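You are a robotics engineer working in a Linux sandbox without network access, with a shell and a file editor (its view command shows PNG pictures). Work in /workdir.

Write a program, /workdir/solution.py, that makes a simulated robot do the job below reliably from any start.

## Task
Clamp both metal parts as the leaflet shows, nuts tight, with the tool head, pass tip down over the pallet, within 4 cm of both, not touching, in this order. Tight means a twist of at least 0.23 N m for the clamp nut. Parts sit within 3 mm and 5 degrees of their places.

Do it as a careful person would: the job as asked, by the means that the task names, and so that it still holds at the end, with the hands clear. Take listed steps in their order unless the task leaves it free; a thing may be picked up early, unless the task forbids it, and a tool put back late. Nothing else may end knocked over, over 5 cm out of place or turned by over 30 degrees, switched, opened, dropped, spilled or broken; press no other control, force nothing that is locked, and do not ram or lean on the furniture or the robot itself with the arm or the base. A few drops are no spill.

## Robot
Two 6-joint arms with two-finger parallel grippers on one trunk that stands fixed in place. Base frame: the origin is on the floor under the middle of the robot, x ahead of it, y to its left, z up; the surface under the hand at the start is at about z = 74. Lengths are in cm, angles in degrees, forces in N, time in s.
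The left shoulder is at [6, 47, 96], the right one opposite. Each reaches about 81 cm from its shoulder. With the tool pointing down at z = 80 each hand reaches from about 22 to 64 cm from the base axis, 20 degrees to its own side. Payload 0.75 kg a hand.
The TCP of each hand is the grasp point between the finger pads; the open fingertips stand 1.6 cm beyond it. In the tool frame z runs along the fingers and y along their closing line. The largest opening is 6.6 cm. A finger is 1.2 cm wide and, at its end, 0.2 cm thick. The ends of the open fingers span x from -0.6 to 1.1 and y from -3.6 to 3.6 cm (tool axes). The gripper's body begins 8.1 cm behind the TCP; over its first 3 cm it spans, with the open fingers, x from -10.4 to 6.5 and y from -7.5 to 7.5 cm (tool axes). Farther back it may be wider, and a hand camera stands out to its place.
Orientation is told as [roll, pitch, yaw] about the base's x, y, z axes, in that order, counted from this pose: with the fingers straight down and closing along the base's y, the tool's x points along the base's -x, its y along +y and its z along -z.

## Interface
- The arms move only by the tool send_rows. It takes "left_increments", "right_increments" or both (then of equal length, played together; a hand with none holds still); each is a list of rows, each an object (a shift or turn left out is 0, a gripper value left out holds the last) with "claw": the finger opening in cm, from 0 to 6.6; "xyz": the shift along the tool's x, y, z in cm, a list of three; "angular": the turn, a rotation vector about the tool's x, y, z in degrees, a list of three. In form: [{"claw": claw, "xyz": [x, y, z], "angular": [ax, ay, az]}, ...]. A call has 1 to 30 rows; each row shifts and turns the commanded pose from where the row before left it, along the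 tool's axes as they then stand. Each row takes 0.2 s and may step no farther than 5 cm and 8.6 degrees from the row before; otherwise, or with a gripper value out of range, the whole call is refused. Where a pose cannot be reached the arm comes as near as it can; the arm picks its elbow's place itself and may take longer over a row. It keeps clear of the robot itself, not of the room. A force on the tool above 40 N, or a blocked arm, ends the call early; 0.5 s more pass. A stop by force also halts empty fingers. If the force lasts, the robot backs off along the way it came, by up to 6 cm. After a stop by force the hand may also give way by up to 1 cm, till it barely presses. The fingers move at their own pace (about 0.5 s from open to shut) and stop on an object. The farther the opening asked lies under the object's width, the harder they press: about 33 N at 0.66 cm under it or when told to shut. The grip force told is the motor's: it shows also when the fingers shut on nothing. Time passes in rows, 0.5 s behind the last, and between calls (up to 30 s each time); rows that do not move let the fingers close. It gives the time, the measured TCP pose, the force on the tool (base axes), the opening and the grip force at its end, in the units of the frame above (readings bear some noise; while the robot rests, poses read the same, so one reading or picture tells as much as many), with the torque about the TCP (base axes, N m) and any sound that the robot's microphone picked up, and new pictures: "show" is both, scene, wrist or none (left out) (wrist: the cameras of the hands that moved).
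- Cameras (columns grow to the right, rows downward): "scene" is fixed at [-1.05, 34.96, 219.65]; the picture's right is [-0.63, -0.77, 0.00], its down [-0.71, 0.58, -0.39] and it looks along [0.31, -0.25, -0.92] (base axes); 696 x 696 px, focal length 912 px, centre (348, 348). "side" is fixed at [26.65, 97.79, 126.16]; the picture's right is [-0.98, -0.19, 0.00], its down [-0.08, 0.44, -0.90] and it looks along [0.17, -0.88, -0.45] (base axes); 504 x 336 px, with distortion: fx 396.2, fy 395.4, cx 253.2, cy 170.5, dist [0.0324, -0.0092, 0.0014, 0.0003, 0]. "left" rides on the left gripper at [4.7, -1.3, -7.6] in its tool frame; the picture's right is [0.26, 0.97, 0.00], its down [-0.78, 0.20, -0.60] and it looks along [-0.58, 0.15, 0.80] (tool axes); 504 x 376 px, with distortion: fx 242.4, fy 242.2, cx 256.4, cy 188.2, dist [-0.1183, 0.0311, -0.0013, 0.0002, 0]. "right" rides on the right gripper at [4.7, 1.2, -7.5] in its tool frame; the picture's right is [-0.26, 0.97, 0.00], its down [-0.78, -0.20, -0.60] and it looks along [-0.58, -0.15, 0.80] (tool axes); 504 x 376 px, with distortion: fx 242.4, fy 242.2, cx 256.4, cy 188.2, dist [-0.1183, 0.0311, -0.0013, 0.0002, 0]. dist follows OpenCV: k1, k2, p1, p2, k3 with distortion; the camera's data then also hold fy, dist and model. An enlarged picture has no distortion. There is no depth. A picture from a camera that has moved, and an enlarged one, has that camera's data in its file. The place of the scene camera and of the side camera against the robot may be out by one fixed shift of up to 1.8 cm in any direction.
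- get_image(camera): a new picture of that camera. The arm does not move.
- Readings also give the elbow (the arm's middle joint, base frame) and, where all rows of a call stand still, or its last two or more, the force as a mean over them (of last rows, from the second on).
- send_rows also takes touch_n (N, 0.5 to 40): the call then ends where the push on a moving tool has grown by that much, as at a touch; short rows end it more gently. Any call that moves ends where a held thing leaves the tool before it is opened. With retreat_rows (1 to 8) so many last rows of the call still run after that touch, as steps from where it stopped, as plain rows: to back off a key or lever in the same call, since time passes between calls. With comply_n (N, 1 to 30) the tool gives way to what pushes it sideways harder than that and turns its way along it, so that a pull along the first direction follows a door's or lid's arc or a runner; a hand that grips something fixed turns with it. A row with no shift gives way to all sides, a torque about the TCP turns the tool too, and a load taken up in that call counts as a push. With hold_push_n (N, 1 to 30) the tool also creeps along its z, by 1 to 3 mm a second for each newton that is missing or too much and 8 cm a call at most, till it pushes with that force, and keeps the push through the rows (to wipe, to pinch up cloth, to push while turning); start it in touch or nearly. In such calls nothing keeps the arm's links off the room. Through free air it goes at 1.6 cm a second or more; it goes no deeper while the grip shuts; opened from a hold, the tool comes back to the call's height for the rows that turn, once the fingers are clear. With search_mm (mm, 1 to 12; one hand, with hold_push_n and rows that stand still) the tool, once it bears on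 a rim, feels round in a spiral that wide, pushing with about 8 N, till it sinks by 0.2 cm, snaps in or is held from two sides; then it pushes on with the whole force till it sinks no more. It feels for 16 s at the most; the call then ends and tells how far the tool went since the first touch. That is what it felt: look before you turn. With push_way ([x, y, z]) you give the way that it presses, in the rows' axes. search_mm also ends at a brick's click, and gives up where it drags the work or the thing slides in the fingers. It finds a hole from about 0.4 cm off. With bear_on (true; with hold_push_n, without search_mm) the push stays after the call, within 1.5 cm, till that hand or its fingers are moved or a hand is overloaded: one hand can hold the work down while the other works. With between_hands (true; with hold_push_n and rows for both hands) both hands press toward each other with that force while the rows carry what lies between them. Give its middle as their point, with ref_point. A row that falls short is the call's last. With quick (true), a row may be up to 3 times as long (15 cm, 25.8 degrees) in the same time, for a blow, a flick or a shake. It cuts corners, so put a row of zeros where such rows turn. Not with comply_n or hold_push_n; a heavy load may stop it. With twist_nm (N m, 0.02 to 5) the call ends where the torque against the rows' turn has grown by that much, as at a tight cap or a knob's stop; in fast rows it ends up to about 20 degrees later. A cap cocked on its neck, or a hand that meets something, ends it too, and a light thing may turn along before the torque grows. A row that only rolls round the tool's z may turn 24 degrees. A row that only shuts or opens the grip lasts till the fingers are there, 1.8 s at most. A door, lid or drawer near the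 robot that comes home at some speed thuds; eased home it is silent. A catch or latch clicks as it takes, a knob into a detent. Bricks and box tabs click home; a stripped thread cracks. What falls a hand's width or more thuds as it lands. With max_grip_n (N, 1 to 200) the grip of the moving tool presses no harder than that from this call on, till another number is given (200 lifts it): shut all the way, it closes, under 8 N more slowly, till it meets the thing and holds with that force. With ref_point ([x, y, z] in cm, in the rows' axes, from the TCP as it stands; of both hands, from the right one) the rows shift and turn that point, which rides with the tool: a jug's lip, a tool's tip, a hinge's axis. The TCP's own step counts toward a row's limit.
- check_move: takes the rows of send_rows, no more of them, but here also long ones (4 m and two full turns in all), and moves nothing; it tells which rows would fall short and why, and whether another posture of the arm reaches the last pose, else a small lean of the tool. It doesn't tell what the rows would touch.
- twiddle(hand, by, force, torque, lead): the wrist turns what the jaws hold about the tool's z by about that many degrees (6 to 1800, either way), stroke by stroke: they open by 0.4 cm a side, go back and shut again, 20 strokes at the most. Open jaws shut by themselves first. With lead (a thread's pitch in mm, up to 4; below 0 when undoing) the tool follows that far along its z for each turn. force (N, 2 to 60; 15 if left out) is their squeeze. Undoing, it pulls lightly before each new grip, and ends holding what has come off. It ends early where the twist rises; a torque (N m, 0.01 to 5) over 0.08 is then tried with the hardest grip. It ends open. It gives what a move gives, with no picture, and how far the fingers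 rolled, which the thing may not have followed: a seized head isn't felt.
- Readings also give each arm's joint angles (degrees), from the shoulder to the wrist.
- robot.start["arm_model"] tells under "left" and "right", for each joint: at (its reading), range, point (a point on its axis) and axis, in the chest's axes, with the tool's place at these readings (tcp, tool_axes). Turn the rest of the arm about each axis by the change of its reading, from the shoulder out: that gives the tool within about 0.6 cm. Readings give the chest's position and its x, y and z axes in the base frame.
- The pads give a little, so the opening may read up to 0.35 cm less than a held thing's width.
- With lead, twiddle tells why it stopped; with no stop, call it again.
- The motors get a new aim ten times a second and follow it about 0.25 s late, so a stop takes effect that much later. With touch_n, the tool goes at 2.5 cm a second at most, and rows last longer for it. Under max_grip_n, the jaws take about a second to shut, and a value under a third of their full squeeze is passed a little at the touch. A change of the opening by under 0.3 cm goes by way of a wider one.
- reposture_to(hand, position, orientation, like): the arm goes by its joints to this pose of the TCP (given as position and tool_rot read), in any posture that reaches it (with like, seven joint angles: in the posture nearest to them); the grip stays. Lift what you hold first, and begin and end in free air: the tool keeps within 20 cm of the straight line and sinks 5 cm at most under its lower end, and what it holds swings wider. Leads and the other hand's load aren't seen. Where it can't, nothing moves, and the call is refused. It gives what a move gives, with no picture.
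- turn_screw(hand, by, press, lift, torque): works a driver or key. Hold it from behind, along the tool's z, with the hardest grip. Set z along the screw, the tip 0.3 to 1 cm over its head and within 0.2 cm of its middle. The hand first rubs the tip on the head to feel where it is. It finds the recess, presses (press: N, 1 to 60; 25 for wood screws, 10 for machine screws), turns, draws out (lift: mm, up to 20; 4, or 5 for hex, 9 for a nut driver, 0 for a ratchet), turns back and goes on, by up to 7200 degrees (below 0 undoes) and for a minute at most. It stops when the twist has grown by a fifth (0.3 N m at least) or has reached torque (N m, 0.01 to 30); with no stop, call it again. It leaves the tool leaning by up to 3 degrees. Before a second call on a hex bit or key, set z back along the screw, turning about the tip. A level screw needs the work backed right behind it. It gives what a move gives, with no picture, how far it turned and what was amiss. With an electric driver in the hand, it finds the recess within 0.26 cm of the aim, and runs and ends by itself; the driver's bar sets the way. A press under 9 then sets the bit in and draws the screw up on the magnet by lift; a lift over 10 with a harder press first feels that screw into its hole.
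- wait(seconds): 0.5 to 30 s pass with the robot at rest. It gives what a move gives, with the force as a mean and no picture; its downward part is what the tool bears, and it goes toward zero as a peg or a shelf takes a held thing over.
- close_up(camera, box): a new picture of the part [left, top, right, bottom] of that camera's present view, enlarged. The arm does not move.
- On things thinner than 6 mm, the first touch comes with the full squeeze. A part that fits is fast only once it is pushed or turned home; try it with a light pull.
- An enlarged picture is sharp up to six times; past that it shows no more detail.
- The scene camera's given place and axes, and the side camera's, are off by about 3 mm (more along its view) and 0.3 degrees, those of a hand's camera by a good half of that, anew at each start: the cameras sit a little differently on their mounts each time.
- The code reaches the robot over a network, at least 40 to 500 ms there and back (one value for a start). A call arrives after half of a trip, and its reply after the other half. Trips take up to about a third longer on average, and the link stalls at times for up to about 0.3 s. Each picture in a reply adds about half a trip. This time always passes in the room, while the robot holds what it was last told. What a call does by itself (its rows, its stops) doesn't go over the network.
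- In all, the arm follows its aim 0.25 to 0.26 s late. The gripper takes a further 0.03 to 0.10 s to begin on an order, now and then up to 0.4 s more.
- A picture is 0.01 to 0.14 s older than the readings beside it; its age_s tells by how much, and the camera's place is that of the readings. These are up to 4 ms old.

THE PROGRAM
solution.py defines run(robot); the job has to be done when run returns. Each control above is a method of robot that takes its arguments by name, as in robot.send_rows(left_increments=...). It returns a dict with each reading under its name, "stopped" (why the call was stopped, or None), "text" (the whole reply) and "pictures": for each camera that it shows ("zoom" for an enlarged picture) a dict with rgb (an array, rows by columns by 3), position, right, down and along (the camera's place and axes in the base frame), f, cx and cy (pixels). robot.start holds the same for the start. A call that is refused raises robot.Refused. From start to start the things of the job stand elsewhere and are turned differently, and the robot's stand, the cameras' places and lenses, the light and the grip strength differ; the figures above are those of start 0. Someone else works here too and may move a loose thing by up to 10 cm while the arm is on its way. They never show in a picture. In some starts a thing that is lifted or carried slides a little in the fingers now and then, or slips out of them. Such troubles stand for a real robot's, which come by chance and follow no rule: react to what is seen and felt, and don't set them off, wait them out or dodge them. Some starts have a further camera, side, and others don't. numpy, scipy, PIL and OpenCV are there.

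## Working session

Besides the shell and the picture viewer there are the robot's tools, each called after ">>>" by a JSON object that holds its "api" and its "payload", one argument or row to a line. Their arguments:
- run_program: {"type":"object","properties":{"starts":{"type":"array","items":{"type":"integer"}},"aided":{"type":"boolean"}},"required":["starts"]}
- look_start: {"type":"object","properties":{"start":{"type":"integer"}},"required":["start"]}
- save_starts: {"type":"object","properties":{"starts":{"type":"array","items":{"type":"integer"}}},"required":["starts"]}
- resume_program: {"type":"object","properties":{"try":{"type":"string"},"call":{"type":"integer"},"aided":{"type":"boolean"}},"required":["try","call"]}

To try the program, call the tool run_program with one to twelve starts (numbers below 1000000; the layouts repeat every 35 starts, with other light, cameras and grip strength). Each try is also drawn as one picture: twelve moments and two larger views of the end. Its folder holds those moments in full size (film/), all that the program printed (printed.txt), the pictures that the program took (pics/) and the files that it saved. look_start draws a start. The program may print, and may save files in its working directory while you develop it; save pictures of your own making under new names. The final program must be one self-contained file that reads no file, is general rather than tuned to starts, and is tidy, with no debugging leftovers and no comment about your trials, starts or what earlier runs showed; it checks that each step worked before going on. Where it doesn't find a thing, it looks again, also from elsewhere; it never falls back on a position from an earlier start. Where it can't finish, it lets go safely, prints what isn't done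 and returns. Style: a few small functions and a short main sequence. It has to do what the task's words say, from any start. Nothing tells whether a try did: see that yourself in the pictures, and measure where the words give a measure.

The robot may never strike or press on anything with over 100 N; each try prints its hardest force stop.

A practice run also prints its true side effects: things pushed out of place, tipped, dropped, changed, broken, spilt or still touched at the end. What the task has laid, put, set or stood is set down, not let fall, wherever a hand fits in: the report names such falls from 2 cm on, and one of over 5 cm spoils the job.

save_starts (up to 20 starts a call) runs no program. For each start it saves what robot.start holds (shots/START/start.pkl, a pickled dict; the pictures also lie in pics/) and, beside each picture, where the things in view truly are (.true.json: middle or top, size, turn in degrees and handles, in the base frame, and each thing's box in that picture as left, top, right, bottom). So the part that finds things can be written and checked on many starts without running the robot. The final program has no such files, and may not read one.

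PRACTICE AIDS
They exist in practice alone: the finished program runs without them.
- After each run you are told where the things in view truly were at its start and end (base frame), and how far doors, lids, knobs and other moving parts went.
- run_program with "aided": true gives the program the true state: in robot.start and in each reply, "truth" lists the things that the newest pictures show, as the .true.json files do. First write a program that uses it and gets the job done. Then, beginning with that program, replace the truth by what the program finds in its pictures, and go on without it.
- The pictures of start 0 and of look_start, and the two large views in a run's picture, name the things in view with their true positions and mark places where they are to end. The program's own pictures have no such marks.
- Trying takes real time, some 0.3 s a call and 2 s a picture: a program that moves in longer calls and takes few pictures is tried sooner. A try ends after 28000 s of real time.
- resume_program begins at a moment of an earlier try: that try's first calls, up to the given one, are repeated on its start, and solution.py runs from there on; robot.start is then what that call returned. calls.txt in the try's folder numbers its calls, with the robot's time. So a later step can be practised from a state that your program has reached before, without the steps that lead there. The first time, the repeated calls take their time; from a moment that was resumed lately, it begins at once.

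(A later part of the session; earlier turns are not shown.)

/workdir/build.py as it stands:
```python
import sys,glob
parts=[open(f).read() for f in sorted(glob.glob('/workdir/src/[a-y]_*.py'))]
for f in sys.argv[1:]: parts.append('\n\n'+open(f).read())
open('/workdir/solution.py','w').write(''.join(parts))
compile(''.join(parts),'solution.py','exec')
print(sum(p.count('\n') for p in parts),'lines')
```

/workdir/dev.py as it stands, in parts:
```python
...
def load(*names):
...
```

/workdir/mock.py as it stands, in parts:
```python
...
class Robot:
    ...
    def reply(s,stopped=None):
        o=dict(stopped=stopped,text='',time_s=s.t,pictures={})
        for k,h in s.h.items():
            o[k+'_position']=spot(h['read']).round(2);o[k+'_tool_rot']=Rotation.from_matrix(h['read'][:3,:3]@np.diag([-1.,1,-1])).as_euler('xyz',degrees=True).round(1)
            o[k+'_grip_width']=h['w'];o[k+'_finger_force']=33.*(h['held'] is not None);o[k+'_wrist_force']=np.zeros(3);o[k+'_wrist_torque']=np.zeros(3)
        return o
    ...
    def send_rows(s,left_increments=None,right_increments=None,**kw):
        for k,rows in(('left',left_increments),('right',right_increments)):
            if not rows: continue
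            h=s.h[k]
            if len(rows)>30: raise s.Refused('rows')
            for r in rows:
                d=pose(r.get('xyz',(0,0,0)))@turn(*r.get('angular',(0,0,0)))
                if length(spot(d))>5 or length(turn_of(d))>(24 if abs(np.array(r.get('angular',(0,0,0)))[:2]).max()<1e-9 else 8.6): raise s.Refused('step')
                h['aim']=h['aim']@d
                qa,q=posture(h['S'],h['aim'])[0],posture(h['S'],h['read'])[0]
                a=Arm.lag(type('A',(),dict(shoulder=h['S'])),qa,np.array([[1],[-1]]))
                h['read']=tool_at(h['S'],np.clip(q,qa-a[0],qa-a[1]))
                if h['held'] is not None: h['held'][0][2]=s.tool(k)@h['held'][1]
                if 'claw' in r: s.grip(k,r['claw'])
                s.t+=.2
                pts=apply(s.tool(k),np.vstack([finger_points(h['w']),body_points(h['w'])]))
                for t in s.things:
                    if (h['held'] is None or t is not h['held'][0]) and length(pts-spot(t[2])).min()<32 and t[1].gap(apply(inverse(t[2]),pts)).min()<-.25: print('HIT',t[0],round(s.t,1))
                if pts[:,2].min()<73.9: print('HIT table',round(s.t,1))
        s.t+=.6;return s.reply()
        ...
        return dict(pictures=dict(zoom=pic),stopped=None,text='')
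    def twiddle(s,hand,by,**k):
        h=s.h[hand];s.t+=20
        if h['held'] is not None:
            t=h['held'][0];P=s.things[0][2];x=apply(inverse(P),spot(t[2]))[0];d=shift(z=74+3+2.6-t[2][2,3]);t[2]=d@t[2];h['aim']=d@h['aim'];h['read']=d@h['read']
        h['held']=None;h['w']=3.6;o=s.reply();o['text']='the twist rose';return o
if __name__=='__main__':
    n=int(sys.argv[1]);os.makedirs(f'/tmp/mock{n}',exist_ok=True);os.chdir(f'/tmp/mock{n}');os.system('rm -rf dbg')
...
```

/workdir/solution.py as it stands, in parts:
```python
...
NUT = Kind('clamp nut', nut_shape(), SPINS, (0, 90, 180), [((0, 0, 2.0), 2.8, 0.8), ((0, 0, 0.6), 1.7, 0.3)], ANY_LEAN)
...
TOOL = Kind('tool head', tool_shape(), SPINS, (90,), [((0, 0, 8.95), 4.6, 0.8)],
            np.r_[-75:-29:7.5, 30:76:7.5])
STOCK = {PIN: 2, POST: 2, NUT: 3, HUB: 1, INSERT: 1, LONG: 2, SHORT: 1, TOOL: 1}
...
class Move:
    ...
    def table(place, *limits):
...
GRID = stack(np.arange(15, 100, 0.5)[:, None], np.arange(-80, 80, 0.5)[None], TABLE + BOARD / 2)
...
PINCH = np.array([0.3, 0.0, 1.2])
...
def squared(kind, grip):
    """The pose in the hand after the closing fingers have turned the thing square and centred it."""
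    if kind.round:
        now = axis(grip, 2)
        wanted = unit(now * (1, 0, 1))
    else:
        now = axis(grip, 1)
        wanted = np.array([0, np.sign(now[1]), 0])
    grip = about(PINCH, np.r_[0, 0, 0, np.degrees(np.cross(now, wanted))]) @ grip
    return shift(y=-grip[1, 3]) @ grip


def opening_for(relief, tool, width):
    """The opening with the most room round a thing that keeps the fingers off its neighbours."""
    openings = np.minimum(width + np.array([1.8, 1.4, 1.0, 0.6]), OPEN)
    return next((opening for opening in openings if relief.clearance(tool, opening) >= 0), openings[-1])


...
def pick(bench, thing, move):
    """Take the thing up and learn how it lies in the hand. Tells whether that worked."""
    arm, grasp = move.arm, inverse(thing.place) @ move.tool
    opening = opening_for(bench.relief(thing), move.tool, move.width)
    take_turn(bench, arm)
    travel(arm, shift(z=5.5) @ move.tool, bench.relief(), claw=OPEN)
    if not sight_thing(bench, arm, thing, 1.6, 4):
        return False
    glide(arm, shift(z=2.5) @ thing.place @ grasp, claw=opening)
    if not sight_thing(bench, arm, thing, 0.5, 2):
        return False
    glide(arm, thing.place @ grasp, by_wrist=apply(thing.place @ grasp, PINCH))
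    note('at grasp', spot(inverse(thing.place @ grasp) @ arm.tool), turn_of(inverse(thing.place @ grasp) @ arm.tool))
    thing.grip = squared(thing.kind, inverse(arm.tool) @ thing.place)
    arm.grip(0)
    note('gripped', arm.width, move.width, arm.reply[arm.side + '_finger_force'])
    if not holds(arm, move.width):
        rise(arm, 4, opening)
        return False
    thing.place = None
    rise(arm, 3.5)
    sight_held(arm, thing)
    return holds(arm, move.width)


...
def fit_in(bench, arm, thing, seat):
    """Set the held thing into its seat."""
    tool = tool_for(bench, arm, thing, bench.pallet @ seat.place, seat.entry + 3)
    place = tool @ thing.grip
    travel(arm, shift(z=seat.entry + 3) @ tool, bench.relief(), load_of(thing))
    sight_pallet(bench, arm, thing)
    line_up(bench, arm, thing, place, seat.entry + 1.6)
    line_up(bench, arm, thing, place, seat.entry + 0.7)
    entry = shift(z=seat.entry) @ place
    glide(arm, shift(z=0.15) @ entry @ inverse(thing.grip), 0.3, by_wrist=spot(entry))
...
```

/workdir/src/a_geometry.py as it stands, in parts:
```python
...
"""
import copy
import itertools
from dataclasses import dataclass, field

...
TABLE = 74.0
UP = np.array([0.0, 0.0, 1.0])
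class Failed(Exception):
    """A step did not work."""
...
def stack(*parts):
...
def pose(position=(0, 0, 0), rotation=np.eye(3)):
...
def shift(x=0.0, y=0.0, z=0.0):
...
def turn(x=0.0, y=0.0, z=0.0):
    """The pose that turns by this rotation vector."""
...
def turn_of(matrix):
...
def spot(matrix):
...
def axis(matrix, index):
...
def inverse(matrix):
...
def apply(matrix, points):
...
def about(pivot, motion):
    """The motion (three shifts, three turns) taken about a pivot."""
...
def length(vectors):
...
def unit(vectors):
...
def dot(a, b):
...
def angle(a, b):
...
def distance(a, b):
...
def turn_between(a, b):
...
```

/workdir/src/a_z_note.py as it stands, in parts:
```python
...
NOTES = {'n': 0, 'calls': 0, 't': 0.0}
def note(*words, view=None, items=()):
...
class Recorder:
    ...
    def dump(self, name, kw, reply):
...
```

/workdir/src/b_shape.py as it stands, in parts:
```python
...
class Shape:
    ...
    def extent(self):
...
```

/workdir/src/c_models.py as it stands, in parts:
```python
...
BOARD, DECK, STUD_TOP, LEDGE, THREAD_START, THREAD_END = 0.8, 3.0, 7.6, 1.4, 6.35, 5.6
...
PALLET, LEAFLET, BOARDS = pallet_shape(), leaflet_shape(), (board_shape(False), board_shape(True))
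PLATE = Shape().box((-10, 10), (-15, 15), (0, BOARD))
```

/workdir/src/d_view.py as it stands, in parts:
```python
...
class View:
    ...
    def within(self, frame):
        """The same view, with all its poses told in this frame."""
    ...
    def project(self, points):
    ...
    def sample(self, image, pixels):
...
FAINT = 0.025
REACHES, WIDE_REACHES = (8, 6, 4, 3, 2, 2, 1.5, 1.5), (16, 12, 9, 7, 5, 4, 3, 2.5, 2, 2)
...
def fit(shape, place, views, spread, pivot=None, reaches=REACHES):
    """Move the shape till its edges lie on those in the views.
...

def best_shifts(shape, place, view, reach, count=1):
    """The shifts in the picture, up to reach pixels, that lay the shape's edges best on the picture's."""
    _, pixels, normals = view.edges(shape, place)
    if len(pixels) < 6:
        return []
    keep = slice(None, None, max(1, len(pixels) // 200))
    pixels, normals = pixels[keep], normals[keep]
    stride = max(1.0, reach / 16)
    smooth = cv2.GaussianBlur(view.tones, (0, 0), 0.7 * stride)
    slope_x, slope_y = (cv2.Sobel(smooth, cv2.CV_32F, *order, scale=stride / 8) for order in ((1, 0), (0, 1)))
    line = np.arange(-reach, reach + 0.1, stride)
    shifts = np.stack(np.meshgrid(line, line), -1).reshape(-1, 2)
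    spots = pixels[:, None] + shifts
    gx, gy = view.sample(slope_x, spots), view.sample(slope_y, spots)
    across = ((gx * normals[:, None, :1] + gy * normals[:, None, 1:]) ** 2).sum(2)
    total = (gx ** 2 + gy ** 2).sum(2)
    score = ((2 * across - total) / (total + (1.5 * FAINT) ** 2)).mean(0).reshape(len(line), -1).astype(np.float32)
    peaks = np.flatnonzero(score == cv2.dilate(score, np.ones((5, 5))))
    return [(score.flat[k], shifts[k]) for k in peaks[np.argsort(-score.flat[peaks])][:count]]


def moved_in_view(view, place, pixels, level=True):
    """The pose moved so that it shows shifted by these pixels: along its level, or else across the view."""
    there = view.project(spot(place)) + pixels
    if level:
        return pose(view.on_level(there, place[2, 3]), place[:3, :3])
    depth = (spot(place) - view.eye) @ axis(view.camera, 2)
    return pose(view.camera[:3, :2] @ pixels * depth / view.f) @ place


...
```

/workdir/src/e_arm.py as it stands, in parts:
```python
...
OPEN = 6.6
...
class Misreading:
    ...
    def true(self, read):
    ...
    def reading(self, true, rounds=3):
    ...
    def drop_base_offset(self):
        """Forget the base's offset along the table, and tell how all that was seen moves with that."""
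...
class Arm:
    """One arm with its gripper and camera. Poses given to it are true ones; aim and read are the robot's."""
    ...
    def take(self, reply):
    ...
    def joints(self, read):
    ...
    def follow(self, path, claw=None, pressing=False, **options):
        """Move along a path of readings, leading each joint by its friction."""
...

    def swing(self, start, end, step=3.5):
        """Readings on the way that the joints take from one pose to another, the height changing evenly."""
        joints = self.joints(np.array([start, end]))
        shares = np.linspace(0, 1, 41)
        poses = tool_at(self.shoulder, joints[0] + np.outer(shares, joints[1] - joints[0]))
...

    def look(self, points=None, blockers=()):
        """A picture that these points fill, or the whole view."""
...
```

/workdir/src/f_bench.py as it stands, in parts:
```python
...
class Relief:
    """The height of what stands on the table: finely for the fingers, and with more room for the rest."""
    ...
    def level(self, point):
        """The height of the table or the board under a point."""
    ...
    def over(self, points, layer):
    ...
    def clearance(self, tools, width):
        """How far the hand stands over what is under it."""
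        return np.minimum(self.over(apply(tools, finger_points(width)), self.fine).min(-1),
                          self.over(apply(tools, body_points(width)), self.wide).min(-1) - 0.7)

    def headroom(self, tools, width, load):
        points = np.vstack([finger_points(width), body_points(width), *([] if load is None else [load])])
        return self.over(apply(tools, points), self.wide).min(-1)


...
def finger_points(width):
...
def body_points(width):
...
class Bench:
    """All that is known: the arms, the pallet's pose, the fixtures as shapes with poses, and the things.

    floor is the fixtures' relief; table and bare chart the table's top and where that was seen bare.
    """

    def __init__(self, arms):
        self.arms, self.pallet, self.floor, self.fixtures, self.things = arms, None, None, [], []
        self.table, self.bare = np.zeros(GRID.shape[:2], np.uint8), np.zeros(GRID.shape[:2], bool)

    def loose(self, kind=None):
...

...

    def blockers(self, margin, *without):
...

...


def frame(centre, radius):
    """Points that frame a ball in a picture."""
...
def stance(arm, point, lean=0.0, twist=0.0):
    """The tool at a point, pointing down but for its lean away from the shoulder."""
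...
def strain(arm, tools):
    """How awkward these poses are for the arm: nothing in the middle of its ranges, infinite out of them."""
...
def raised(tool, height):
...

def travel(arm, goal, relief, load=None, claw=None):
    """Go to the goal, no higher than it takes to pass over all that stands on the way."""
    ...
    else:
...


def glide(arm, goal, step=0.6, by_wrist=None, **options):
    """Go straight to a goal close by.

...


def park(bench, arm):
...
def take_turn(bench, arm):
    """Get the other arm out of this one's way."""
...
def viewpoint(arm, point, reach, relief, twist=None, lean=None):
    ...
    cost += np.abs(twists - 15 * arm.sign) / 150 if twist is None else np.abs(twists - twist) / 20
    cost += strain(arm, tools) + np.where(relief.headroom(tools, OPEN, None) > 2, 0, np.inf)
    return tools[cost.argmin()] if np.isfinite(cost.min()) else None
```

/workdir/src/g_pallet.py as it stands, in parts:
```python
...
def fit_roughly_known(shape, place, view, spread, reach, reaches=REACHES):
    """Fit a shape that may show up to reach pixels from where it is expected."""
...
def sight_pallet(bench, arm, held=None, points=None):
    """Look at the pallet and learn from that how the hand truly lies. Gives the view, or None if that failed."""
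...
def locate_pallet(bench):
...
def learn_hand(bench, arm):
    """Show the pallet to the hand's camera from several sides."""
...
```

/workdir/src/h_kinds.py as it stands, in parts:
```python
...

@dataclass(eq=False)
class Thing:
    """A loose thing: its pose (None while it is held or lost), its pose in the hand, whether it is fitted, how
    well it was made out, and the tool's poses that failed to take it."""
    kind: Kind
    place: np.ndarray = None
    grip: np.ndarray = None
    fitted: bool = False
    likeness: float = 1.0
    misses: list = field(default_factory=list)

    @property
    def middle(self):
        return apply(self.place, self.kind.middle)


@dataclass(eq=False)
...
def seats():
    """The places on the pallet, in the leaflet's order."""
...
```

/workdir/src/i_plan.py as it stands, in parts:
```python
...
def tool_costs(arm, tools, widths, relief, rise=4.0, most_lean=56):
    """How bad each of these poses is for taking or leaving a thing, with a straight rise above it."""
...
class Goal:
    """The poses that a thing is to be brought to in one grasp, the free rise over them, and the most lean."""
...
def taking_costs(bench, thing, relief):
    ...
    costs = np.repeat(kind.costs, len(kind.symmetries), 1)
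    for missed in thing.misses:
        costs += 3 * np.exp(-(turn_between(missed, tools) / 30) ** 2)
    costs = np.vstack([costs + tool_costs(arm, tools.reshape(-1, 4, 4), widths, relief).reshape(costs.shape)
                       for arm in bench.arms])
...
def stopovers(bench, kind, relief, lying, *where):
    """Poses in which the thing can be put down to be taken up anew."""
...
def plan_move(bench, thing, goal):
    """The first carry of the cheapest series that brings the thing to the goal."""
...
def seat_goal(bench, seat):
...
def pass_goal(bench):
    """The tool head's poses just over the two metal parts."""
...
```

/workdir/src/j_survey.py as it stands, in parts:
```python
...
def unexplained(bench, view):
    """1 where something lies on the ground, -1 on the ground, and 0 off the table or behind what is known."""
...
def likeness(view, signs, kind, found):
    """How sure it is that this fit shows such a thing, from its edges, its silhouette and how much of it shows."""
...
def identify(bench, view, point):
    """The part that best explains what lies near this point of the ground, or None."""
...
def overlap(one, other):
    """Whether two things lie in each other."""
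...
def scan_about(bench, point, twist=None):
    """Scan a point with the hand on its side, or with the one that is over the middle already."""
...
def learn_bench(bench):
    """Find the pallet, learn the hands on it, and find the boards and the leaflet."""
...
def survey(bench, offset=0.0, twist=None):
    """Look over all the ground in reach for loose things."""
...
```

```bash
cd /workdir; cat > src/k_handle.py <<'EOF'


# ---------------------------------------------------------------- taking and leaving things

def look_at(bench, arm, thing, margin):
    """A picture of a thing, which knows what else stands in it."""
    return arm.look(frame(thing.middle, max(thing.kind.radius, 2.5) + margin), bench.blockers(-0.2, thing))


def fit_thing(thing, view, off, tilt):
    """Fit a thing that may be this far from its pose, and tilted by so much."""
    found = fit_roughly_known(thing.kind.shape, thing.place, view, [off, off, 0.3, tilt, tilt, 8],
                              off * view.f / length(thing.middle - view.eye), WIDE_REACHES)
    note('thing', thing.kind.name, found.support, found.count, spot(found.place) - spot(thing.place), turn_of(found.place @ inverse(thing.place)), view=view, items=[(thing.kind.shape, found.place)])
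    return found


def recognise(bench, arm, thing):
    """Make sure from close by that the thing is there and rests as it was taken to, and correct its pose."""
    view = look_at(bench, arm, thing, 1.6)
    found = fit_thing(thing, view, 1.6, 4)
    if found.support < 0.62 and thing.kind is not TOOL:
        rival = identify(bench, view, np.array([*thing.middle[:2], bench.floor.level(thing.middle)]))
        mine = likeness(view, unexplained(bench, view), thing.kind, found)
        note('rival', mine, *((rival.kind.name, rival.likeness, rival.middle - thing.middle, rival.place[2, 2]) if rival else ()))
        if rival and rival.likeness > mine + 0.12 and overlap(rival, thing):
            bench.things[bench.things.index(thing)] = rival
            return False
    if found.support < 0.33:
        raise Failed(f'the {thing.kind.name} is not where it was')
    before, thing.place = thing.place, found.place
    return length(thing.middle - apply(before, thing.kind.middle)) < 1.2 and turn_between(before, thing.place) < 12


def sight_held(arm, thing):
    """Look at the thing in the hand, where it may have slid or swung, and correct its pose there."""
    if abs(arm.width - thing.width) > 0.45:
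        raise Failed(f'the {thing.kind.name} slipped out')
    shape = thing.kind.shape
    view = arm.look(frame(apply(arm.tool @ thing.grip, thing.kind.middle), max(thing.kind.radius, 2.5) + 0.5)).within(arm.tool)
    slides = shift(*np.moveaxis(np.array(list(itertools.product(np.arange(-6, 7), [0], np.arange(-6, 7)))) * 0.15, 1, 0))
    starts = [best_move(shape, about(PINCH, stack(0, 0, 0, 0, tilt, 0)) @ thing.grip, view, slides) for tilt in range(-30, 31, 6)]
    starts = [thing.grip] + [place for _, place in sorted(starts, key=lambda start: -start[0])[:3]]
    fits = [fit(shape, start, [view], [0.3, 0.08, 0.25, 1, 6, 1], PINCH, WIDE_REACHES) for start in starts]
    found = max(fits, key=lambda found: found.support - 0.003 * turn_between(found.place, thing.grip)
                - 0.08 * length(apply(found.place @ inverse(thing.grip), PINCH) - PINCH))
    note('held', thing.kind.name, found.support, fits[0].support, found.count, apply(found.place @ inverse(thing.grip), PINCH) - PINCH, turn_of(found.place @ inverse(thing.grip)), view=view, items=[(shape, found.place)])
    if found.support > 0.35:
        thing.grip = found.place


def squared(kind, grip):
    """The pose in the hand after the closing fingers have turned the thing square and centred it."""
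    if kind.round:
        now = axis(grip, 2)
        wanted = unit(now * (1, 0, 1))
    else:
        now = axis(grip, 1)
        wanted = np.array([0, np.sign(now[1]), 0])
    grip = about(PINCH, np.r_[0, 0, 0, np.degrees(np.cross(now, wanted))]) @ grip
    return shift(y=-grip[1, 3]) @ grip


def opening_for(relief, tool, width):
    """The opening with the most room round a thing that keeps the fingers off its neighbours."""
    openings = np.minimum(width + np.array([1.8, 1.4, 1.0, 0.6]), OPEN)
    room = np.array([relief.clearance(tool, opening) for opening in openings])
    return openings[np.argmax(room >= min(0, room.max() - 0.1))]


def backed_off(tool, way):
    """The tool moved up by this way, square to the line that the fingers close on."""
    across = axis(tool, 1)
    return pose(way * unit(UP - across * across[2])) @ tool


def back_off(arm, way):
    arm.follow(line(arm.read, backed_off(arm.read, way), 1.0))


def pick(bench, thing, move):
    """Take the thing up and learn how it lies in the hand. False if it turns out to need another plan."""
    arm, grasp = move.arm, inverse(thing.place) @ move.tool
    opening = opening_for(bench.relief(thing), move.tool, move.width)
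    take_turn(bench, arm)
    travel(arm, backed_off(move.tool, 5.5), bench.relief(), claw=OPEN)
    if not recognise(bench, arm, thing):
        return False
    bench.misses.append(move.tool)
    glide(arm, backed_off(thing.place @ grasp, 2.5), claw=opening)
    found = fit_thing(thing, look_at(bench, arm, thing, 0.5), 0.5, 2)
    if found.support < 0.3:
        raise Failed(f'the {thing.kind.name} is not where it was')
    thing.place = found.place
    glide(arm, thing.place @ grasp, by_wrist=apply(thing.place @ grasp, PINCH))
    note('at grasp', spot(inverse(thing.place @ grasp) @ arm.tool), turn_of(inverse(thing.place @ grasp) @ arm.tool))
    grip = squared(thing.kind, inverse(arm.tool) @ thing.place)
    arm.grip(0)
    note('gripped', arm.width, move.width, arm.reply[arm.side + '_finger_force'])
    if not move.width - 0.55 < arm.width < move.width + 0.35:
        arm.grip(opening)
        raise Failed(f'the fingers missed the {thing.kind.name}')
    thing.source, thing.place, thing.grip, thing.width = thing.place, None, grip, arm.width
    arm.follow(line(arm.read, shift(z=3.5) @ arm.read, 1.0))
    sight_held(arm, thing)
    bench.misses.pop()
    return True


def holding_costs(bench, arm, thing, goal, relief):
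    """The cost of holding the thing at the goal as it lies in the hand, for each of its symmetries."""
    tools = np.array(goal.places)[:, None] @ thing.kind.symmetries @ inverse(thing.grip)
    return np.max([tool_costs(arm, shift(z=0.2) @ row, np.full(len(row), thing.width), relief, goal.rise,
                              goal.most_lean + 12) for row in tools], 0)


def carry_over(bench, arm, thing, goal, height):
    """Carry the held thing to this height over the goal, turned in the way that suits the arm best."""
    costs = holding_costs(bench, arm, thing, goal, bench.relief())
    if not np.isfinite(costs.min()):
        raise Failed(f'the {thing.kind.name} lies badly in the hand')
    thing.grip = thing.grip @ inverse(thing.kind.symmetries[costs.argmin()])
    travel(arm, shift(z=height) @ goal.places[0] @ inverse(thing.grip), bench.relief(), apply(thing.grip, thing.kind.points))


def let_go(bench, arm, thing, place):
    """Ease the pressure, open the fingers and draw them off."""
    thing.place, thing.grip = place, None
    opening = opening_for(bench.relief(thing), arm.tool, arm.width + 0.2)
    arm.slack = np.zeros(6)
    arm.follow([arm.read], pressing=True)
    arm.grip(opening)
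    back_off(arm, 4)


def put_down(bench, arm, thing, place):
    carry_over(bench, arm, thing, Goal([place]), 3)
    sight_held(arm, thing)
    glide(arm, shift(z=1) @ place @ inverse(thing.grip))
    sight_held(arm, thing)
    glide(arm, shift(z=-0.5) @ place @ inverse(thing.grip), 0.3, pressing=True)
    note('down', spot(arm.tool @ thing.grip) - spot(place), arm.reply[arm.side + '_wrist_force'])
    reached = arm.tool @ thing.grip
    let_go(bench, arm, thing, shift(z=place[2, 3] - reached[2, 3]) @ reached)
    recognise(bench, arm, thing)


def set_aside(bench, arm, thing):
    """Put the held thing down on a free spot near by."""
    relief = bench.relief()
    places = [thing.source] + stopovers(bench, thing.kind, relief, True, spot(arm.tool)[:2])
    costs = [holding_costs(bench, arm, thing, Goal([place]), relief).min() + 4 * (abs(place[2, 2]) < 0.8)
             for place in places]
    put_down(bench, arm, thing, places[np.argmin(costs)])


# ---------------------------------------------------------------- fitting things to the pallet

def line_up(bench, arm, thing, place, gap):
    """Bring the held thing to this height over a pose on the pallet, and see where both truly are."""
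    glide(arm, shift(z=gap) @ place @ inverse(thing.grip))
    sight_held(arm, thing)
    sight_pallet(bench, arm, thing, frame(spot(place), 7))
    note('lined', spot(arm.tool @ thing.grip) - spot(place), turn_of(arm.tool @ thing.grip @ inverse(place)))


def press_down(arm, thing, place, depth):
    """Centre the held thing just over a pose, press it on by this depth, and tell how far under the pose it got."""
    for gap in (0.3, 0.22, 0.14):
        glide(arm, shift(z=gap) @ place @ inverse(thing.grip), 0.3, by_wrist=spot(place))
        miss = spot(arm.tool @ thing.grip) - spot(place)
        note('centred', miss, turn_of(arm.tool @ thing.grip @ inverse(place)))
        if length(miss[:2]) < 0.06:
            break
    arm.follow(line(arm.read, shift(z=-depth - miss[2]) @ arm.read, 0.3), pressing=True)
    note('pressed', spot(arm.tool @ thing.grip) - spot(place), arm.reply[arm.side + '_wrist_force'], arm.reply['stopped'])
    sight_held(arm, thing)
    return place[2, 3] - (arm.tool @ thing.grip)[2, 3]


def is_seated(bench, arm, thing):
    """Whether the thing shows in its seat."""
    sight_pallet(bench, arm, points=frame(thing.middle, 9))
    found = fit_thing(thing, look_at(bench, arm, thing, 0.5), 0.4, 2)
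    off = inverse(thing.place) @ found.place
    turned = length(turn_of(off)[:2] if thing.kind.round else turn_of(off))
    return found.support > 0.33 and length(apply(off, thing.kind.middle) - thing.kind.middle) < 0.5 and turned < 6


def fit_in(bench, arm, thing, seat):
    """Set the held thing into its seat."""
    place = bench.pallet @ seat.place
    carry_over(bench, arm, thing, seat_goal(bench, seat), seat.entry + 3)
    sight_pallet(bench, arm, thing)
    for x, y in ((0, 0), (0, 0), (0.17, 0), (-0.17, 0), (0, 0.17), (0, -0.17)):
        line_up(bench, arm, thing, place, seat.entry + 1.6)
        line_up(bench, arm, thing, place, seat.entry + 0.8)
        if press_down(arm, thing, shift(x, y, seat.entry) @ place, min(seat.entry + 0.5, 1.8)) > 0.6:
            break
        note('MISSED')
        arm.follow(line(arm.read, shift(z=2.2) @ arm.read, 0.6))
    else:
        raise Failed(f'the {thing.kind.name} does not go in')
    if seat.entry > 2:
        line_up(bench, arm, thing, place, 0.9)
        press_down(arm, thing, place, 0.5)
    let_go(bench, arm, thing, place)
    if not is_seated(bench, arm, thing):
        note('NOT SEATED')
    thing.fitted = True


def turning_pose(bench, head):
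    """The arm, and its tool's pose, whose twist axis runs through a nut's head most nearly upright."""
    leans = np.arange(0, 45, 1.5)
    choices = []
    for arm in bench.arms:
        tools = stance(arm, head, leans) @ shift(z=0.55 + 0.7 * np.tan(np.radians(leans)) - 1.6)
        costs = np.maximum(strain(arm, tools), strain(arm, shift(z=3) @ tools)) + leans / 10
        choices.append((costs.min(), arm, tools[costs.argmin()]))
    return min(choices, key=lambda choice: choice[0])[1:]


def tighten(bench, nut):
    """Run a nut down its stud stroke by stroke, till the fingers slip on it."""
    seat = shift(z=TABLE + THREAD_END - nut.place[2, 3]) @ nut.place
    for _ in range(3):
        arm, tool = turning_pose(bench, apply(nut.place, (0, 0, 2)))
        note('turning', arm.side, angle(axis(tool, 2), -UP), arm.joints(arm.misreading.reading(tool)))
        take_turn(bench, arm)
        travel(arm, shift(z=3) @ tool, bench.relief(), claw=NUT_OPENING)
        sight_pallet(bench, arm)
        glide(arm, shift(z=1.2) @ tool)
        sight_pallet(bench, arm, points=frame(nut.middle, 8))
        glide(arm, tool, 0.3, by_wrist=nut.middle)
        arm.roll([(NUT_OPENING, STROKE / 2)])
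        tight = 0
        for _ in range(12):
            twist = arm.roll([(NUT_OPENING, -STROKE), (0, STROKE)])
            note('stroke', twist, arm.width, spot(arm.tool) - spot(tool), arm.reply[arm.side + '_wrist_force'], arm.reply['stopped'])
            tight = tight + 1 if twist > 0.25 else 0
            if tight == 2 or arm.reply['stopped'] or arm.width < 2.3:
                break
        arm.roll([(NUT_OPENING, -STROKE / 2)])
        arm.follow(line(arm.read, shift(z=4) @ arm.read, 1.0), OPEN)
        sight_pallet(bench, arm, points=frame(nut.middle, 9))
        view = look_at(bench, arm, nut, 0.5)
        found = max((fit(NUT.shape, shift(z=z) @ seat, [view], [0.05, 0.05, 0.3, 0.3, 0.3, 1]) for z in (0, 0.25, 0.5, 0.75)),
                    key=lambda found: found.support)
        note('nut', found.support, spot(found.place) - spot(seat), view=view, items=[(NUT.shape, found.place)])
        nut.place = shift(z=np.clip(found.place[2, 3] - seat[2, 3], 0, THREAD_START - THREAD_END)) @ seat
        if tight == 2 and distance(nut.place, seat) < 0.3:
            return
    raise Failed('a nut does not come tight')


def pass_over(bench, arm, tool):
    """Pass the held tool head, tip down, just over both metal parts, and put it down where it was taken."""
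    goal = pass_goal(bench)
    carry_over(bench, arm, tool, goal, 4)
    sight_pallet(bench, arm, tool)
    for place in goal.places:
        glide(arm, shift(z=2.2) @ place @ inverse(tool.grip), 0.8)
        for gap in (2.2, 1.0, 0.0):
            line_up(bench, arm, tool, place, gap)
        tip = arm.tool @ tool.grip
        if distance(tip, place) > 1 or angle(axis(tip, 2), UP) > 10:
            raise Failed('the tool head did not get over a part')
        glide(arm, shift(z=2.2) @ place @ inverse(tool.grip))
    put_down(bench, arm, tool, tool.source)
EOF
cat > src/m_job.py <<'EOF'


# ---------------------------------------------------------------- the job

def lacking(bench, kind):
    return sum(thing.kind is kind for thing in bench.things) < STOCK[kind]


def search_near(bench, kind, point):
    """Look round a point for a thing that has gone from there."""
    for x, y, twist in ((0, 0, None), (0, 11, None), (0, -11, None), (10, 0, 60), (-10, 0, -60)):
        if lacking(bench, kind):
            scan_about(bench, point + (x, y, 0), twist)


def choose(bench, kind, goal):
    """The thing of this kind that is easiest to bring to the goal, with its first move."""
    for offset, twist in ((0, None), (7, -50), (-5, 70)):
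        if not bench.loose(kind):
            survey(bench, offset, twist)
    wanted = STOCK[kind] - sum(thing.kind is kind and thing.fitted for thing in bench.things)
    things = sorted(bench.loose(kind), key=lambda thing: -thing.likeness)[:wanted]
    if not things:
        raise Failed(f'no {kind.name} is to be found')
    return min(((thing, plan_move(bench, thing, goal)) for thing in things), key=lambda choice: choice[1].cost)


def recover(bench, arm, thing):
    """After a mishap: put the thing down if it is still held, or else find it anew."""
    if thing.grip is not None and abs(arm.width - thing.width) < 0.45:
        try:
            return set_aside(bench, arm, thing)
        except Failed:
            if thing.grip is not None and abs(arm.width - thing.width) < 0.45:
                raise
    last = spot(arm.tool) if thing.place is None else thing.middle
    bench.things = [other for other in bench.things if other is not thing]
    search_near(bench, thing.kind, last)


def deliver(bench, kind, goal, finish):
    """Bring a thing of this kind to the goal, by stopovers where one grasp won't do, and finish with it there."""
    for _ in range(14):
        thing, move = choose(bench, kind, goal)
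        note('PLAN', thing.kind.name, thing.middle, thing.likeness, move.cost, move.arm.side, angle(axis(move.tool, 2), -UP), None if move.stopover is None else spot(move.stopover))
        try:
            if not np.isfinite(move.cost):
                raise Failed(f'no hand gets at the {kind.name}')
            if pick(bench, thing, move):
                if move.stopover is None:
                    finish(bench, move.arm, thing)
                    return thing
                put_down(bench, move.arm, thing, move.stopover)
        except Failed as trouble:
            note('TROUBLE', trouble)
            recover(bench, move.arm, thing)
    raise Failed(f'the {kind.name} could not be brought to its place')


def fill(bench, seat):
    thing = deliver(bench, seat.kind, seat_goal(bench, seat), functools.partial(fit_in, seat=seat))
    if seat.kind is NUT:
        tighten(bench, thing)


def pass_tool(bench):
    home = choose(bench, TOOL, pass_goal(bench))[0].place
    tool = deliver(bench, TOOL, pass_goal(bench), pass_over)
    if distance(tool.place, home) > 3 or angle(axis(tool.place, 2), axis(home, 2)) > 20:
        deliver(bench, TOOL, Goal([home]), functools.partial(put_down, place=home))


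def take_stock(bench):
    learn_bench(bench)
    survey(bench)
    if any(lacking(bench, kind) for kind in STOCK):
        survey(bench, 7, -50)
    note('STOCK', *(f'{t.kind.name}{t.middle.round(1)}/{angle(axis(t.place, 2), UP):.0f}/{t.likeness:.2f}' for t in bench.things))


def withdraw(bench):
    for arm in sorted(bench.arms, key=lambda arm: arm.tool[1, 3] * arm.sign):
        park(bench, arm)
EOF
cat > exp/main.py <<'EOF'
def save(bench):
    robot=bench.arms[0].robot
    for a in bench.arms: a.robot=None
    kinds={k:i for i,k in enumerate(STOCK)};shapes=[PALLET,LEAFLET,PLATE,*BOARDS]
    b=copy.copy(bench);b.floor=None;b.fixtures=[(shapes.index(s),p) for s,p in bench.fixtures];b.things=[dict(t.__dict__,kind=kinds[t.kind]) for t in bench.things]
    b.arms=[copy.copy(a) for a in bench.arms]
    for a in b.arms: a.lens=dict(a.lens,rgb=np.zeros((376,504,0)));a.reply={k:v for k,v in a.reply.items() if k!='pictures'}
    os.makedirs('state',exist_ok=True);pickle.dump(b,open(f'state/{NOTES["calls"]:04d}.pkl','wb'))
    for a in bench.arms: a.robot=robot
    note('SAVED')
def restore(path,robot):
    b=pickle.load(open(path,'rb'));shapes=[PALLET,LEAFLET,PLATE,*BOARDS]
    b.fixtures=[(shapes[i],p) for i,p in b.fixtures];b.floor=Relief(b.fixtures);b.things=[Thing(**dict(t,kind=list(STOCK)[t['kind']])) for t in b.things]
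    for a in b.arms: a.robot=robot
    return b
@guarded
def run(robot):
    NOTES['keep']=True
    if os.environ.get('RESUME') or RESUME: bench=restore(os.environ.get('RESUME') or RESUME,robot)
    else:
        bench=Bench([Arm(robot,'left'),Arm(robot,'right')])
        if os.environ.get('QUICK'):
            first=locate_pallet(bench);learn_hand(bench,first);bench.pallet[:]=first.misreading.drop_base_offset()@bench.pallet
            learn_hand(bench,[a for a in bench.arms if a is not first][0]);robot.robot.tell(bench)
        else: take_stock(bench)
    try:
        for seat in seats()[sum(t.fitted for t in bench.things):]:
            save(bench);fill(bench,seat)
        save(bench);pass_tool(bench)
    except Failed as e: note('FAILED',e);print('FAILED',e)
    withdraw(bench)
RESUME=None
EOF
python3 - <<'EOF'
def sub(f,*pairs):
    s=open(f).read()
    for a,b in zip(pairs[::2],pairs[1::2]):
        assert a in s,(f,a)
        s=s.replace(a,b)
    open(f,'w').write(s)
open('/workdir/ed.py','w').write('''def sub(f,*pairs):
    f='/workdir/src/'+f+'.py' if '.' not in f else f
    s=open(f).read()
    for a,b in zip(pairs[::2],pairs[1::2]):
        assert a in s,(f,a)
        s=s.replace(a,b)
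    open(f,'w').write(s)
def between(f,a,b,new):
    f='/workdir/src/'+f+'.py' if '.' not in f else f
    s=open(f).read();i=s.index(a);j=s.index(b,i+1) if b else len(s)
    open(f,'w').write(s[:i]+new+s[j:])
''')
from ed import *
sub('a_geometry','import copy\n','import copy\nimport functools\n','from dataclasses import dataclass, field','from dataclasses import dataclass')
between('h_kinds','@dataclass(eq=False)\nclass Thing','    @property\n    def middle','''@dataclass(eq=False)
class Thing:
    """A thing of the job, and how well it was made out.

    While it is held it has no place but a grip, its pose in the hand, with the fingers' width and the pose that it
    was taken from.
    """
    kind: Kind
    place: np.ndarray
    likeness: float = 1.0
    fitted: bool = False
    grip: np.ndarray = None
    width: float = None
    source: np.ndarray = None

''')
sub('f_bench','''        self.arms, self.pallet, self.floor, self.fixtures, self.things = arms, None, None, [], []
''','''        self.arms, self.pallet, self.floor = arms, None, None
        self.fixtures, self.things, self.misses = [], [], []
''',"where that was seen bare.\n","where that was seen bare; misses\n    are the tool's poses in which a grasp failed.\n")
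sub('i_plan','''    for missed in thing.misses:
        costs += 3 * np.exp(-(turn_between(missed, tools) / 30) ** 2)
''','''    for missed in bench.misses:
        if length(spot(missed) - thing.middle) < kind.radius + 3:
            costs += 3 * np.exp(-(turn_between(missed, tools) / 30) ** 2 - (distance(missed, tools) / 2) ** 2)
''')
between('f_bench','def travel(','def glide(','''def way_to(arm, goal, relief, load, width):
    """Readings on the way up, across and down to a goal, no higher than it takes to pass over all there is."""
    start, end = arm.read, arm.misreading.reading(goal)
    lowest = TABLE + 6.5 * (length((spot(end) - spot(start))[:2]) > 6)
    for height in np.arange(min(start[2, 3], end[2, 3]), 118, 1.0):
        first, last = raised(start, height), raised(end, height)
        probe = arm.misreading.true(arm.swing(first, last, 1.5))
        points = apply(probe, np.vstack([finger_points(width), body_points(width), load]))
        if relief.over(points, relief.wide).min() > 1.2 and points[..., 2].min() > lowest:
            up = [*line(start, first, 3), first] if distance(start, first) > 0.1 else []
            down = [last, *line(last, end, 2.5)] if distance(last, end) > 0.1 else []
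            return up, [*arm.swing(first, last), *down]
    raise Failed('there is no free way for the hand')


def travel(arm, goal, relief, load=np.zeros((0, 3)), claw=None):
    """Go to the goal over all that stands on the way, with a load's points in the hand or the fingers set anew."""
    width = arm.width
    for _ in range(3):
        up, onward = way_to(arm, goal, relief, load, max(width, claw or 0))
        if up and claw is not None and abs(claw - arm.width) > 0.2:
            stopped = arm.follow(up) or arm.follow(onward, claw)
        else:
            stopped = arm.follow(up + onward, claw)
        note('STOPPED', stopped) if stopped else None
        if len(load) and abs(arm.width - width) > 0.45:
            raise Failed('the load slipped out')
        if not stopped:
            return
        arm.follow(line(arm.read, stance(arm, spot(arm.read)) @ shift(2, 0, -3) @ pose(rotation=stance(arm, spot(arm.read))[:3, :3].T @ arm.read[:3, :3]), 1.0))
    raise Failed(f'the {arm.side} arm is stopped on its way')


''')
sub('f_bench',"        arm.follow(line(arm.read, stance(arm, spot(arm.read)) @ shift(2, 0, -3) @ pose(rotation=stance(arm, spot(arm.read))[:3, :3].T @ arm.read[:3, :3]), 1.0))\n",
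"        arm.follow(line(arm.read, pose(3 * UP + 2 * unit(arm.shoulder - spot(arm.read))) @ arm.read, 1.0))\n",
'''    def headroom(self, tools, width, load):
        points = np.vstack([finger_points(width), body_points(width), *([] if load is None else [load])])
        return self.over(apply(tools, points), self.wide).min(-1)
''','','''    cost += strain(arm, tools) + np.where(relief.headroom(tools, OPEN, None) > 2, 0, np.inf)
''','''    room = relief.over(apply(tools, np.vstack([finger_points(OPEN), body_points(OPEN)])), relief.wide).min(-1)
    cost += strain(arm, tools) + np.where(room > 2, 0, np.inf)
''',"self.wide).min(-1) - 0.7)\n\n\n\n","self.wide).min(-1) - 0.7)\n\n\n")
sub('e_arm','''    def swing(self''','''    def roll(self, strokes):
        """For each stroke set the fingers, then turn about the tool's axis. Tells the twist felt at the end."""
        rows = []
        for claw, degrees in strokes:
            count = int(abs(degrees) / 23.5) + 1
            rows += [{'claw': claw}] + [{'angular': [0, 0, degrees / count]}] * count + [{'xyz': [0, 0, 0]}] * 2
            self.aim = self.aim @ turn(z=degrees)
        self.take(self.robot.send_rows(**{self.side + '_increments': rows}))
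        if self.reply['stopped']:
            self.aim = self.read
        return abs(dot(self.reply[self.side + '_wrist_torque'], axis(self.read, 2)))

    def swing(self''')
sub('k_handle','''# ---------------------------------------------------------------- fitting things to the pallet

''','''# ---------------------------------------------------------------- fitting things to the pallet

NUT_OPENING, STROKE = 4.4, 280


''')
between('d_view','def best_shifts','def moved_in_view','''def edge_scores(view, spots, normals, stride):
    """How well edges with these normals lie on the picture's, for each column of spots, to within stride pixels."""
    smooth = cv2.GaussianBlur(view.tones, (0, 0), 0.7 * stride)
    gx, gy = (view.sample(cv2.Sobel(smooth, cv2.CV_32F, *order, scale=stride / 8), spots) for order in ((1, 0), (0, 1)))
    across = ((gx * normals[:, None, :1] + gy * normals[:, None, 1:]) ** 2).sum(2)
    total = (gx ** 2 + gy ** 2).sum(2)
    return ((2 * across - total) / (total + (1.5 * FAINT) ** 2)).mean(0)


def some_edges(shape, place, view):
    edges = view.edges(shape, place)
    return [part[::max(1, len(part) // 200)] for part in edges]


def best_shifts(shape, place, view, reach, count=1):
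    """The shifts in the picture, up to reach pixels, that lay the shape's edges best on the picture's."""
    _, pixels, normals = some_edges(shape, place, view)
    if len(pixels) < 6:
        return []
    stride = max(1.0, reach / 16)
    line = np.arange(-reach, reach + 0.1, stride)
    shifts = np.stack(np.meshgrid(line, line), -1).reshape(-1, 2)
    score = edge_scores(view, pixels[:, None] + shifts, normals, stride).reshape(len(line), -1).astype(np.float32)
    peaks = np.flatnonzero(score == cv2.dilate(score, np.ones((5, 5))))
    return [(score.flat[k], shifts[k]) for k in peaks[np.argsort(-score.flat[peaks])][:count]]


def best_move(shape, place, view, moves):
    """The score and the pose after that one of the moves which lays the shape's edges best on the picture's."""
    points, _, normals = some_edges(shape, place, view)
    if len(points) < 6:
        return -1, place
    scores = edge_scores(view, view.project(np.swapaxes(apply(moves @ place, points), 0, 1)), normals, 5)
    return scores.max(), moves[scores.argmax()] @ place


''')
sub('k_handle',"    slides = shift(*np.moveaxis(np.array(list(itertools.product(np.arange(-6, 7), [0], np.arange(-6, 7)))) * 0.15, 1, 0))\n","    slides = shift(*np.mgrid[-0.9:1:0.15, :1, -0.9:1:0.15].reshape(3, -1))\n")
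s=open('mock.py').read()
s=s[:s.index("    def twiddle(")]+'''    def tell(s,bench):
        K={k.name:k for k in STOCK};D=bench.pallet@inverse(s.things[0][2])
        for n,sh,P,col in s.things[1:]:
            if n in K: bench.things.append(Thing(K[n],D@P))
            elif n=='leaflet': bench.fixtures.append((LEAFLET,D@P))
            else: bench.fixtures+=[(PLATE,D@P),(BOARDS[n[0]=='c'],D@P)]
        bench.table[:]=(GRID[...,0]>24.5)&(abs(GRID[...,1])<66);bench.bare=bench.table>0;bench.floor=Relief(bench.fixtures)
'''+s[s.index("if __name__"):]
s=s.replace("o[k+'_wrist_torque']=np.zeros(3)","o[k+'_wrist_torque']=np.array([0,0,h.get('tq',0)])")
s=s.replace("                if h['held'] is not None: h['held'][0][2]=s.tool(k)@h['held'][1]\n","""                h['tq']=0
                if h['held'] is not None:
                    t=h['held'][0];L=apply(inverse(s.things[0][2]),spot(t[2]))
                    if t[0]=='clamp nut' and 'xyz' not in r and 'angular' in r:
                        t[2]=shift(z=max(5.6-L[2],-r['angular'][2]/360*.125))@t[2];h['held']=(t,inverse(s.tool(k))@t[2])
                    else:
                        N=s.tool(k)@h['held'][1];M=apply(inverse(s.things[0][2]),spot(N))
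                        if abs(M[1])<.5 and abs(M[0])<18 and t[0]!='tool head': low={'dowel pin':1.6+2.6*(N[2,2]<0),'heel post':1.8,'clamp nut':min(6.35,L[2]),'long strap':4.4,'short strap':4.4}.get(t[0],3);up=74+low-N[2,3]
                        else: up=74+.8*any('board' in b[0] and (abs(apply(inverse(b[2]),spot(N))[:2])<(10,15)).all() for b in s.things)-apply(N,t[1].extent())[:,2].min()
                        if up>0: h['read']=shift(z=up)@h['read']
                        t[2]=s.tool(k)@h['held'][1]
                    h['tq']=.4*(t[0]=='clamp nut' and L[2]<5.63)
""")
open('mock.py','w').write(s)
EOF
python3 build.py exp/main.py; (QUICK=1 timeout 550 python3 mock.py 0 > /tmp/m0.txt 2>&1 &  timeout 550 python3 mock.py 17 > /tmp/m17.txt 2>&1; wait); tail -5 /tmp/m0.txt /tmp/m17.txt | cut -c1-600; tail -12 /tmp/mock0/log.txt | cut -c1-200; tail -12 /tmp/mock17/log.txt | cut -c1-200
```

```text
1996 lines
[492 784s] thing tool head 0.72 175 [-0.01  0.04  0.14] [-0.42 -0.03 -0.19] #200
[492 784s] PLAN tool head [ 30.43 -10.98  76.32] 1.00 2.19 right 6.59 None
[495 795s] thing tool head 0.74 192 [0.04 0.07 0.55] [ 1.27 -0.10  0.25] #201
[497 797s] thing tool head 0.70 190 [-0.00  0.01 -0.00] [-0.12  0.00  0.02] #202
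[498 799s] at grasp [ 0.01 -0.00  0.00] [-0.05 -0.22 -0.03]
[499 800s] gripped 4.30 4.60 33.00
[501 802s] held tool head 0.66 0.66 168 [-0.00 -0.00  0.01] [-0.00 -0.03 -0.02] #203
[503 809s] held tool head 0.65 0.65 170 [0.00 0.00 0.00] [-0.00 -0.06 -0.02] #204
[505 811s] held tool head 0.65 0.65 170 [-0.00  0.00 -0.00] [0.00 0.05 0.01] #205
[506 813s] down [-0.02  0.00 -0.22] [0.00 0.00 0.00]
[510 817s] thing tool head 0.74 166 [-0.05  0.03 -0.08] [0.44 0.32 0.02] #206
[511 821s] cpu 49.67
[816 1040s] survey [ 54.50 -33.00  74.00]  #400
[817 1040s] blob [ 55.53 -23.06  74.80] 6.60 #401
[818 1040s] blob [ 49.36 -28.60  74.80] 0.78 #402
[820 1042s] survey [ 65.50 -33.00  74.00]  #403
[821 1042s] blob [ 57.93 -20.12  74.00] 2.90 #404
[822 1042s] blob [ 52.92 -27.08  74.80] 1.80 #405
[824 1045s] survey [ 65.50 -49.00  74.00]  #406
[826 1046s] survey [ 54.50 -49.00  74.00]  #407
[828 1048s] survey [ 41.50 -49.00  74.00]  #408
[830 1050s] survey [ 28.50 -49.00  74.00]  #409
[830 1050s] FAILED no tool head is to be found
[830 1050s] cpu 113.10tail: option used in invalid context -- 5
```

```bash
cd /workdir; cat /tmp/m0.txt | cut -c1-500 | tail -8; cat /tmp/m17.txt | cut -c1-500| tail -8; grep -h "PLAN\|TROUBLE\|MISSED\|NOT SEAT\|turning\|\] nut\|STOP" /tmp/mock0/log.txt /tmp/mock17/log.txt | cut -c1-130 | head -70
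```

```text
time 821 [('dowel p', -2.8, -0.0, 1.6), ('dowel p', -8.8, -0.0, 1.6), ('tread i', -6.4, -0.2, 3.0), ('hub bla', 7.9, -0.0, 3.0), ('heel po', -16.7, 0.0, 1.8), ('heel po', 16.7, -0.0, 1.8), ('long st', -13.6, -0.0, 4.4), ('long st', 13.7, 0.0, 4.4), ('short s', 2.1, 0.0, 4.4), ('clamp n', 13.7, 0.0, 5.6), ('clamp n', 2.1, -0.0, 5.6), ('clamp n', -13.7, -0.0, 5.6), ('tool he', 33.3, 21.7, 0.7)]
FAILED no tool head is to be found
time 1051 [('dowel p', -2.8, 0.0, 1.6), ('dowel p', -8.7, -0.1, 1.6), ('tread i', -5.5, 0.1, 3.0), ('hub bla', 7.8, 0.0, 3.0), ('heel po', -16.7, -0.0, 1.8), ('heel po', 16.7, -0.0, 1.8), ('long st', -13.7, -0.0, 4.4), ('long st', 13.7, -0.0, 4.4), ('short s', 2.1, 0.0, 4.4), ('clamp n', 13.6, -0.0, 5.6), ('clamp n', -13.7, -0.0, 5.6), ('clamp n', 2.0, 0.0, 5.6), ('tool he', 21.1, 8.7, 3.1)]
[26 45s] PLAN dowel pin [28.33  4.29 75.30] 1.00 0.01 left 0.00 None
[51 77s] PLAN dowel pin [41.89 32.27 76.10] 1.00 0.02 left 0.00 None
[76 104s] PLAN tread insert [43.01 45.46 76.65] 1.00 0.21 left 0.00 None
[100 135s] NOT SEATED
[100 135s] PLAN hub blank [51.41 34.98 76.65] 1.00 0.64 left 15.00 None
[124 163s] NOT SEATED
[124 163s] PLAN heel post [55.29 21.65 75.26] 1.00 0.10 left 0.00 None
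[148 189s] PLAN heel post [65.99 32.35 75.26] 1.00 3.60 left 15.00 [31.50 -2.00 74.00]
[165 214s] PLAN heel post [31.51 -2.00 75.26] 1.00 0.08 right 0.34 None
[190 248s] PLAN long strap [33.25  6.15 74.60] 1.00 1.14 left 8.00 None
[221 285s] NOT SEATED
[221 285s] PLAN short strap [ 30.57 -46.03  74.60] 1.00 1.25 right 15.00 None
[252 322s] PLAN long strap [ 46.29 -44.47  74.60] 1.00 0.20 right 0.00 None
[283 358s] PLAN clamp nut [ 34.63 -17.96  76.08] 1.00 3.02 right 0.00 [31.50  0.00 74.00]
[300 379s] PLAN clamp nut [31.51 -0.00 75.28] 1.00 0.01 left 0.28 None
[325 412s] turning left 0.00 [-37.34  31.32  88.59   0.22  59.84  -0.59]
[344 484s] nut 0.66 [-0.00 -0.01 -0.03] #145
[344 484s] PLAN clamp nut [ 50.00 -21.60  76.08] 1.00 0.89 right 15.00 None
[369 515s] turning left 1.50 [-49.97  53.31  47.33   0.30  77.68  -0.57]
[389 596s] nut 0.62 [-0.01  0.02 -0.05] #160
[389 596s] PLAN clamp nut [ 29.68 -23.12  76.08] 1.00 0.01 right 0.00 None
[414 627s] turning right 0.00 [45.76 44.40 64.79 -1.53 70.73 -0.49]
[433 698s] nut 0.64 [ 0.03 -0.01 -0.07] #175
[433 698s] PLAN tool head [ 68.20 -34.81  76.04] 1.00 10.07 right 23.77 [ 30.50 -18.30  76.30]
[450 725s] PLAN tool head [ 30.49 -11.01  76.26] 1.00 4.82 left 29.41 None
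[492 784s] PLAN tool head [ 30.43 -10.98  76.32] 1.00 2.19 right 6.59 None
[212 203s] PLAN dowel pin [56.77 45.75 75.30] 0.89 0.08 left 0.41 None
[236 230s] PLAN dowel pin [61.75  1.17 75.30] 0.86 29.72 left 45.22 None
[260 255s] PLAN tread insert [46.28 31.26 76.74] 0.75 0.48 left 7.20 None
[286 289s] NOT SEATED
[286 289s] PLAN hub blank [71.41 30.86 75.90] 0.48 4.52 left 36.82 None
[310 319s] NOT SEATED
[310 319s] PLAN heel post [38.64 39.18 76.06] 0.58 0.08 left 0.18 None
[334 348s] PLAN heel post [59.81 33.04 76.06] 0.64 3.19 left 0.49 [21.00  0.00 74.00]
[351 374s] PLAN heel post [21.01 -0.01 75.26] 0.64 0.10 right 0.06 None
[376 409s] PLAN long strap [ 45.55 -44.15  75.13] 0.67 3.23 right 5.51 [17.00 -5.60 74.00]
[394 435s] PLAN long strap [16.97 -5.10 74.65] 0.67 0.10 left 0.92 None
[425 474s] PLAN short strap [ 36.71 -29.82  75.91] 0.62 1.53 right 20.54 None
[456 510s] PLAN long strap [ 65.24 -31.68  74.83] 0.78 3.64 right 7.82 None
[487 545s] PLAN clamp nut [33.37 -0.68 75.28] 0.74 0.01 left 0.38 None
[512 578s] turning left 0.00 [-39.00  43.86  66.23   3.83  72.80  -1.01]
[531 649s] nut 0.64 [-0.01 -0.02 -0.01] #261
[531 649s] PLAN clamp nut [ 53.27 -36.20  76.08] 0.69 0.75 right 14.52 None
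[556 680s] turning right 13.50 [47.30 54.90 46.89 -2.14 63.06 -0.77]
[575 752s] nut 0.63 [ 0.04  0.07 -0.02] #276
[575 752s] PLAN clamp nut [ 64.01 -17.84  75.28] 0.68 1.29 right 22.19 None
[599 776s] turning right 0.00 [38.65 48.35 57.68 -2.37 72.60 -0.38]
[618 848s] nut 0.66 [ 0.01  0.04 -0.07] #291
```

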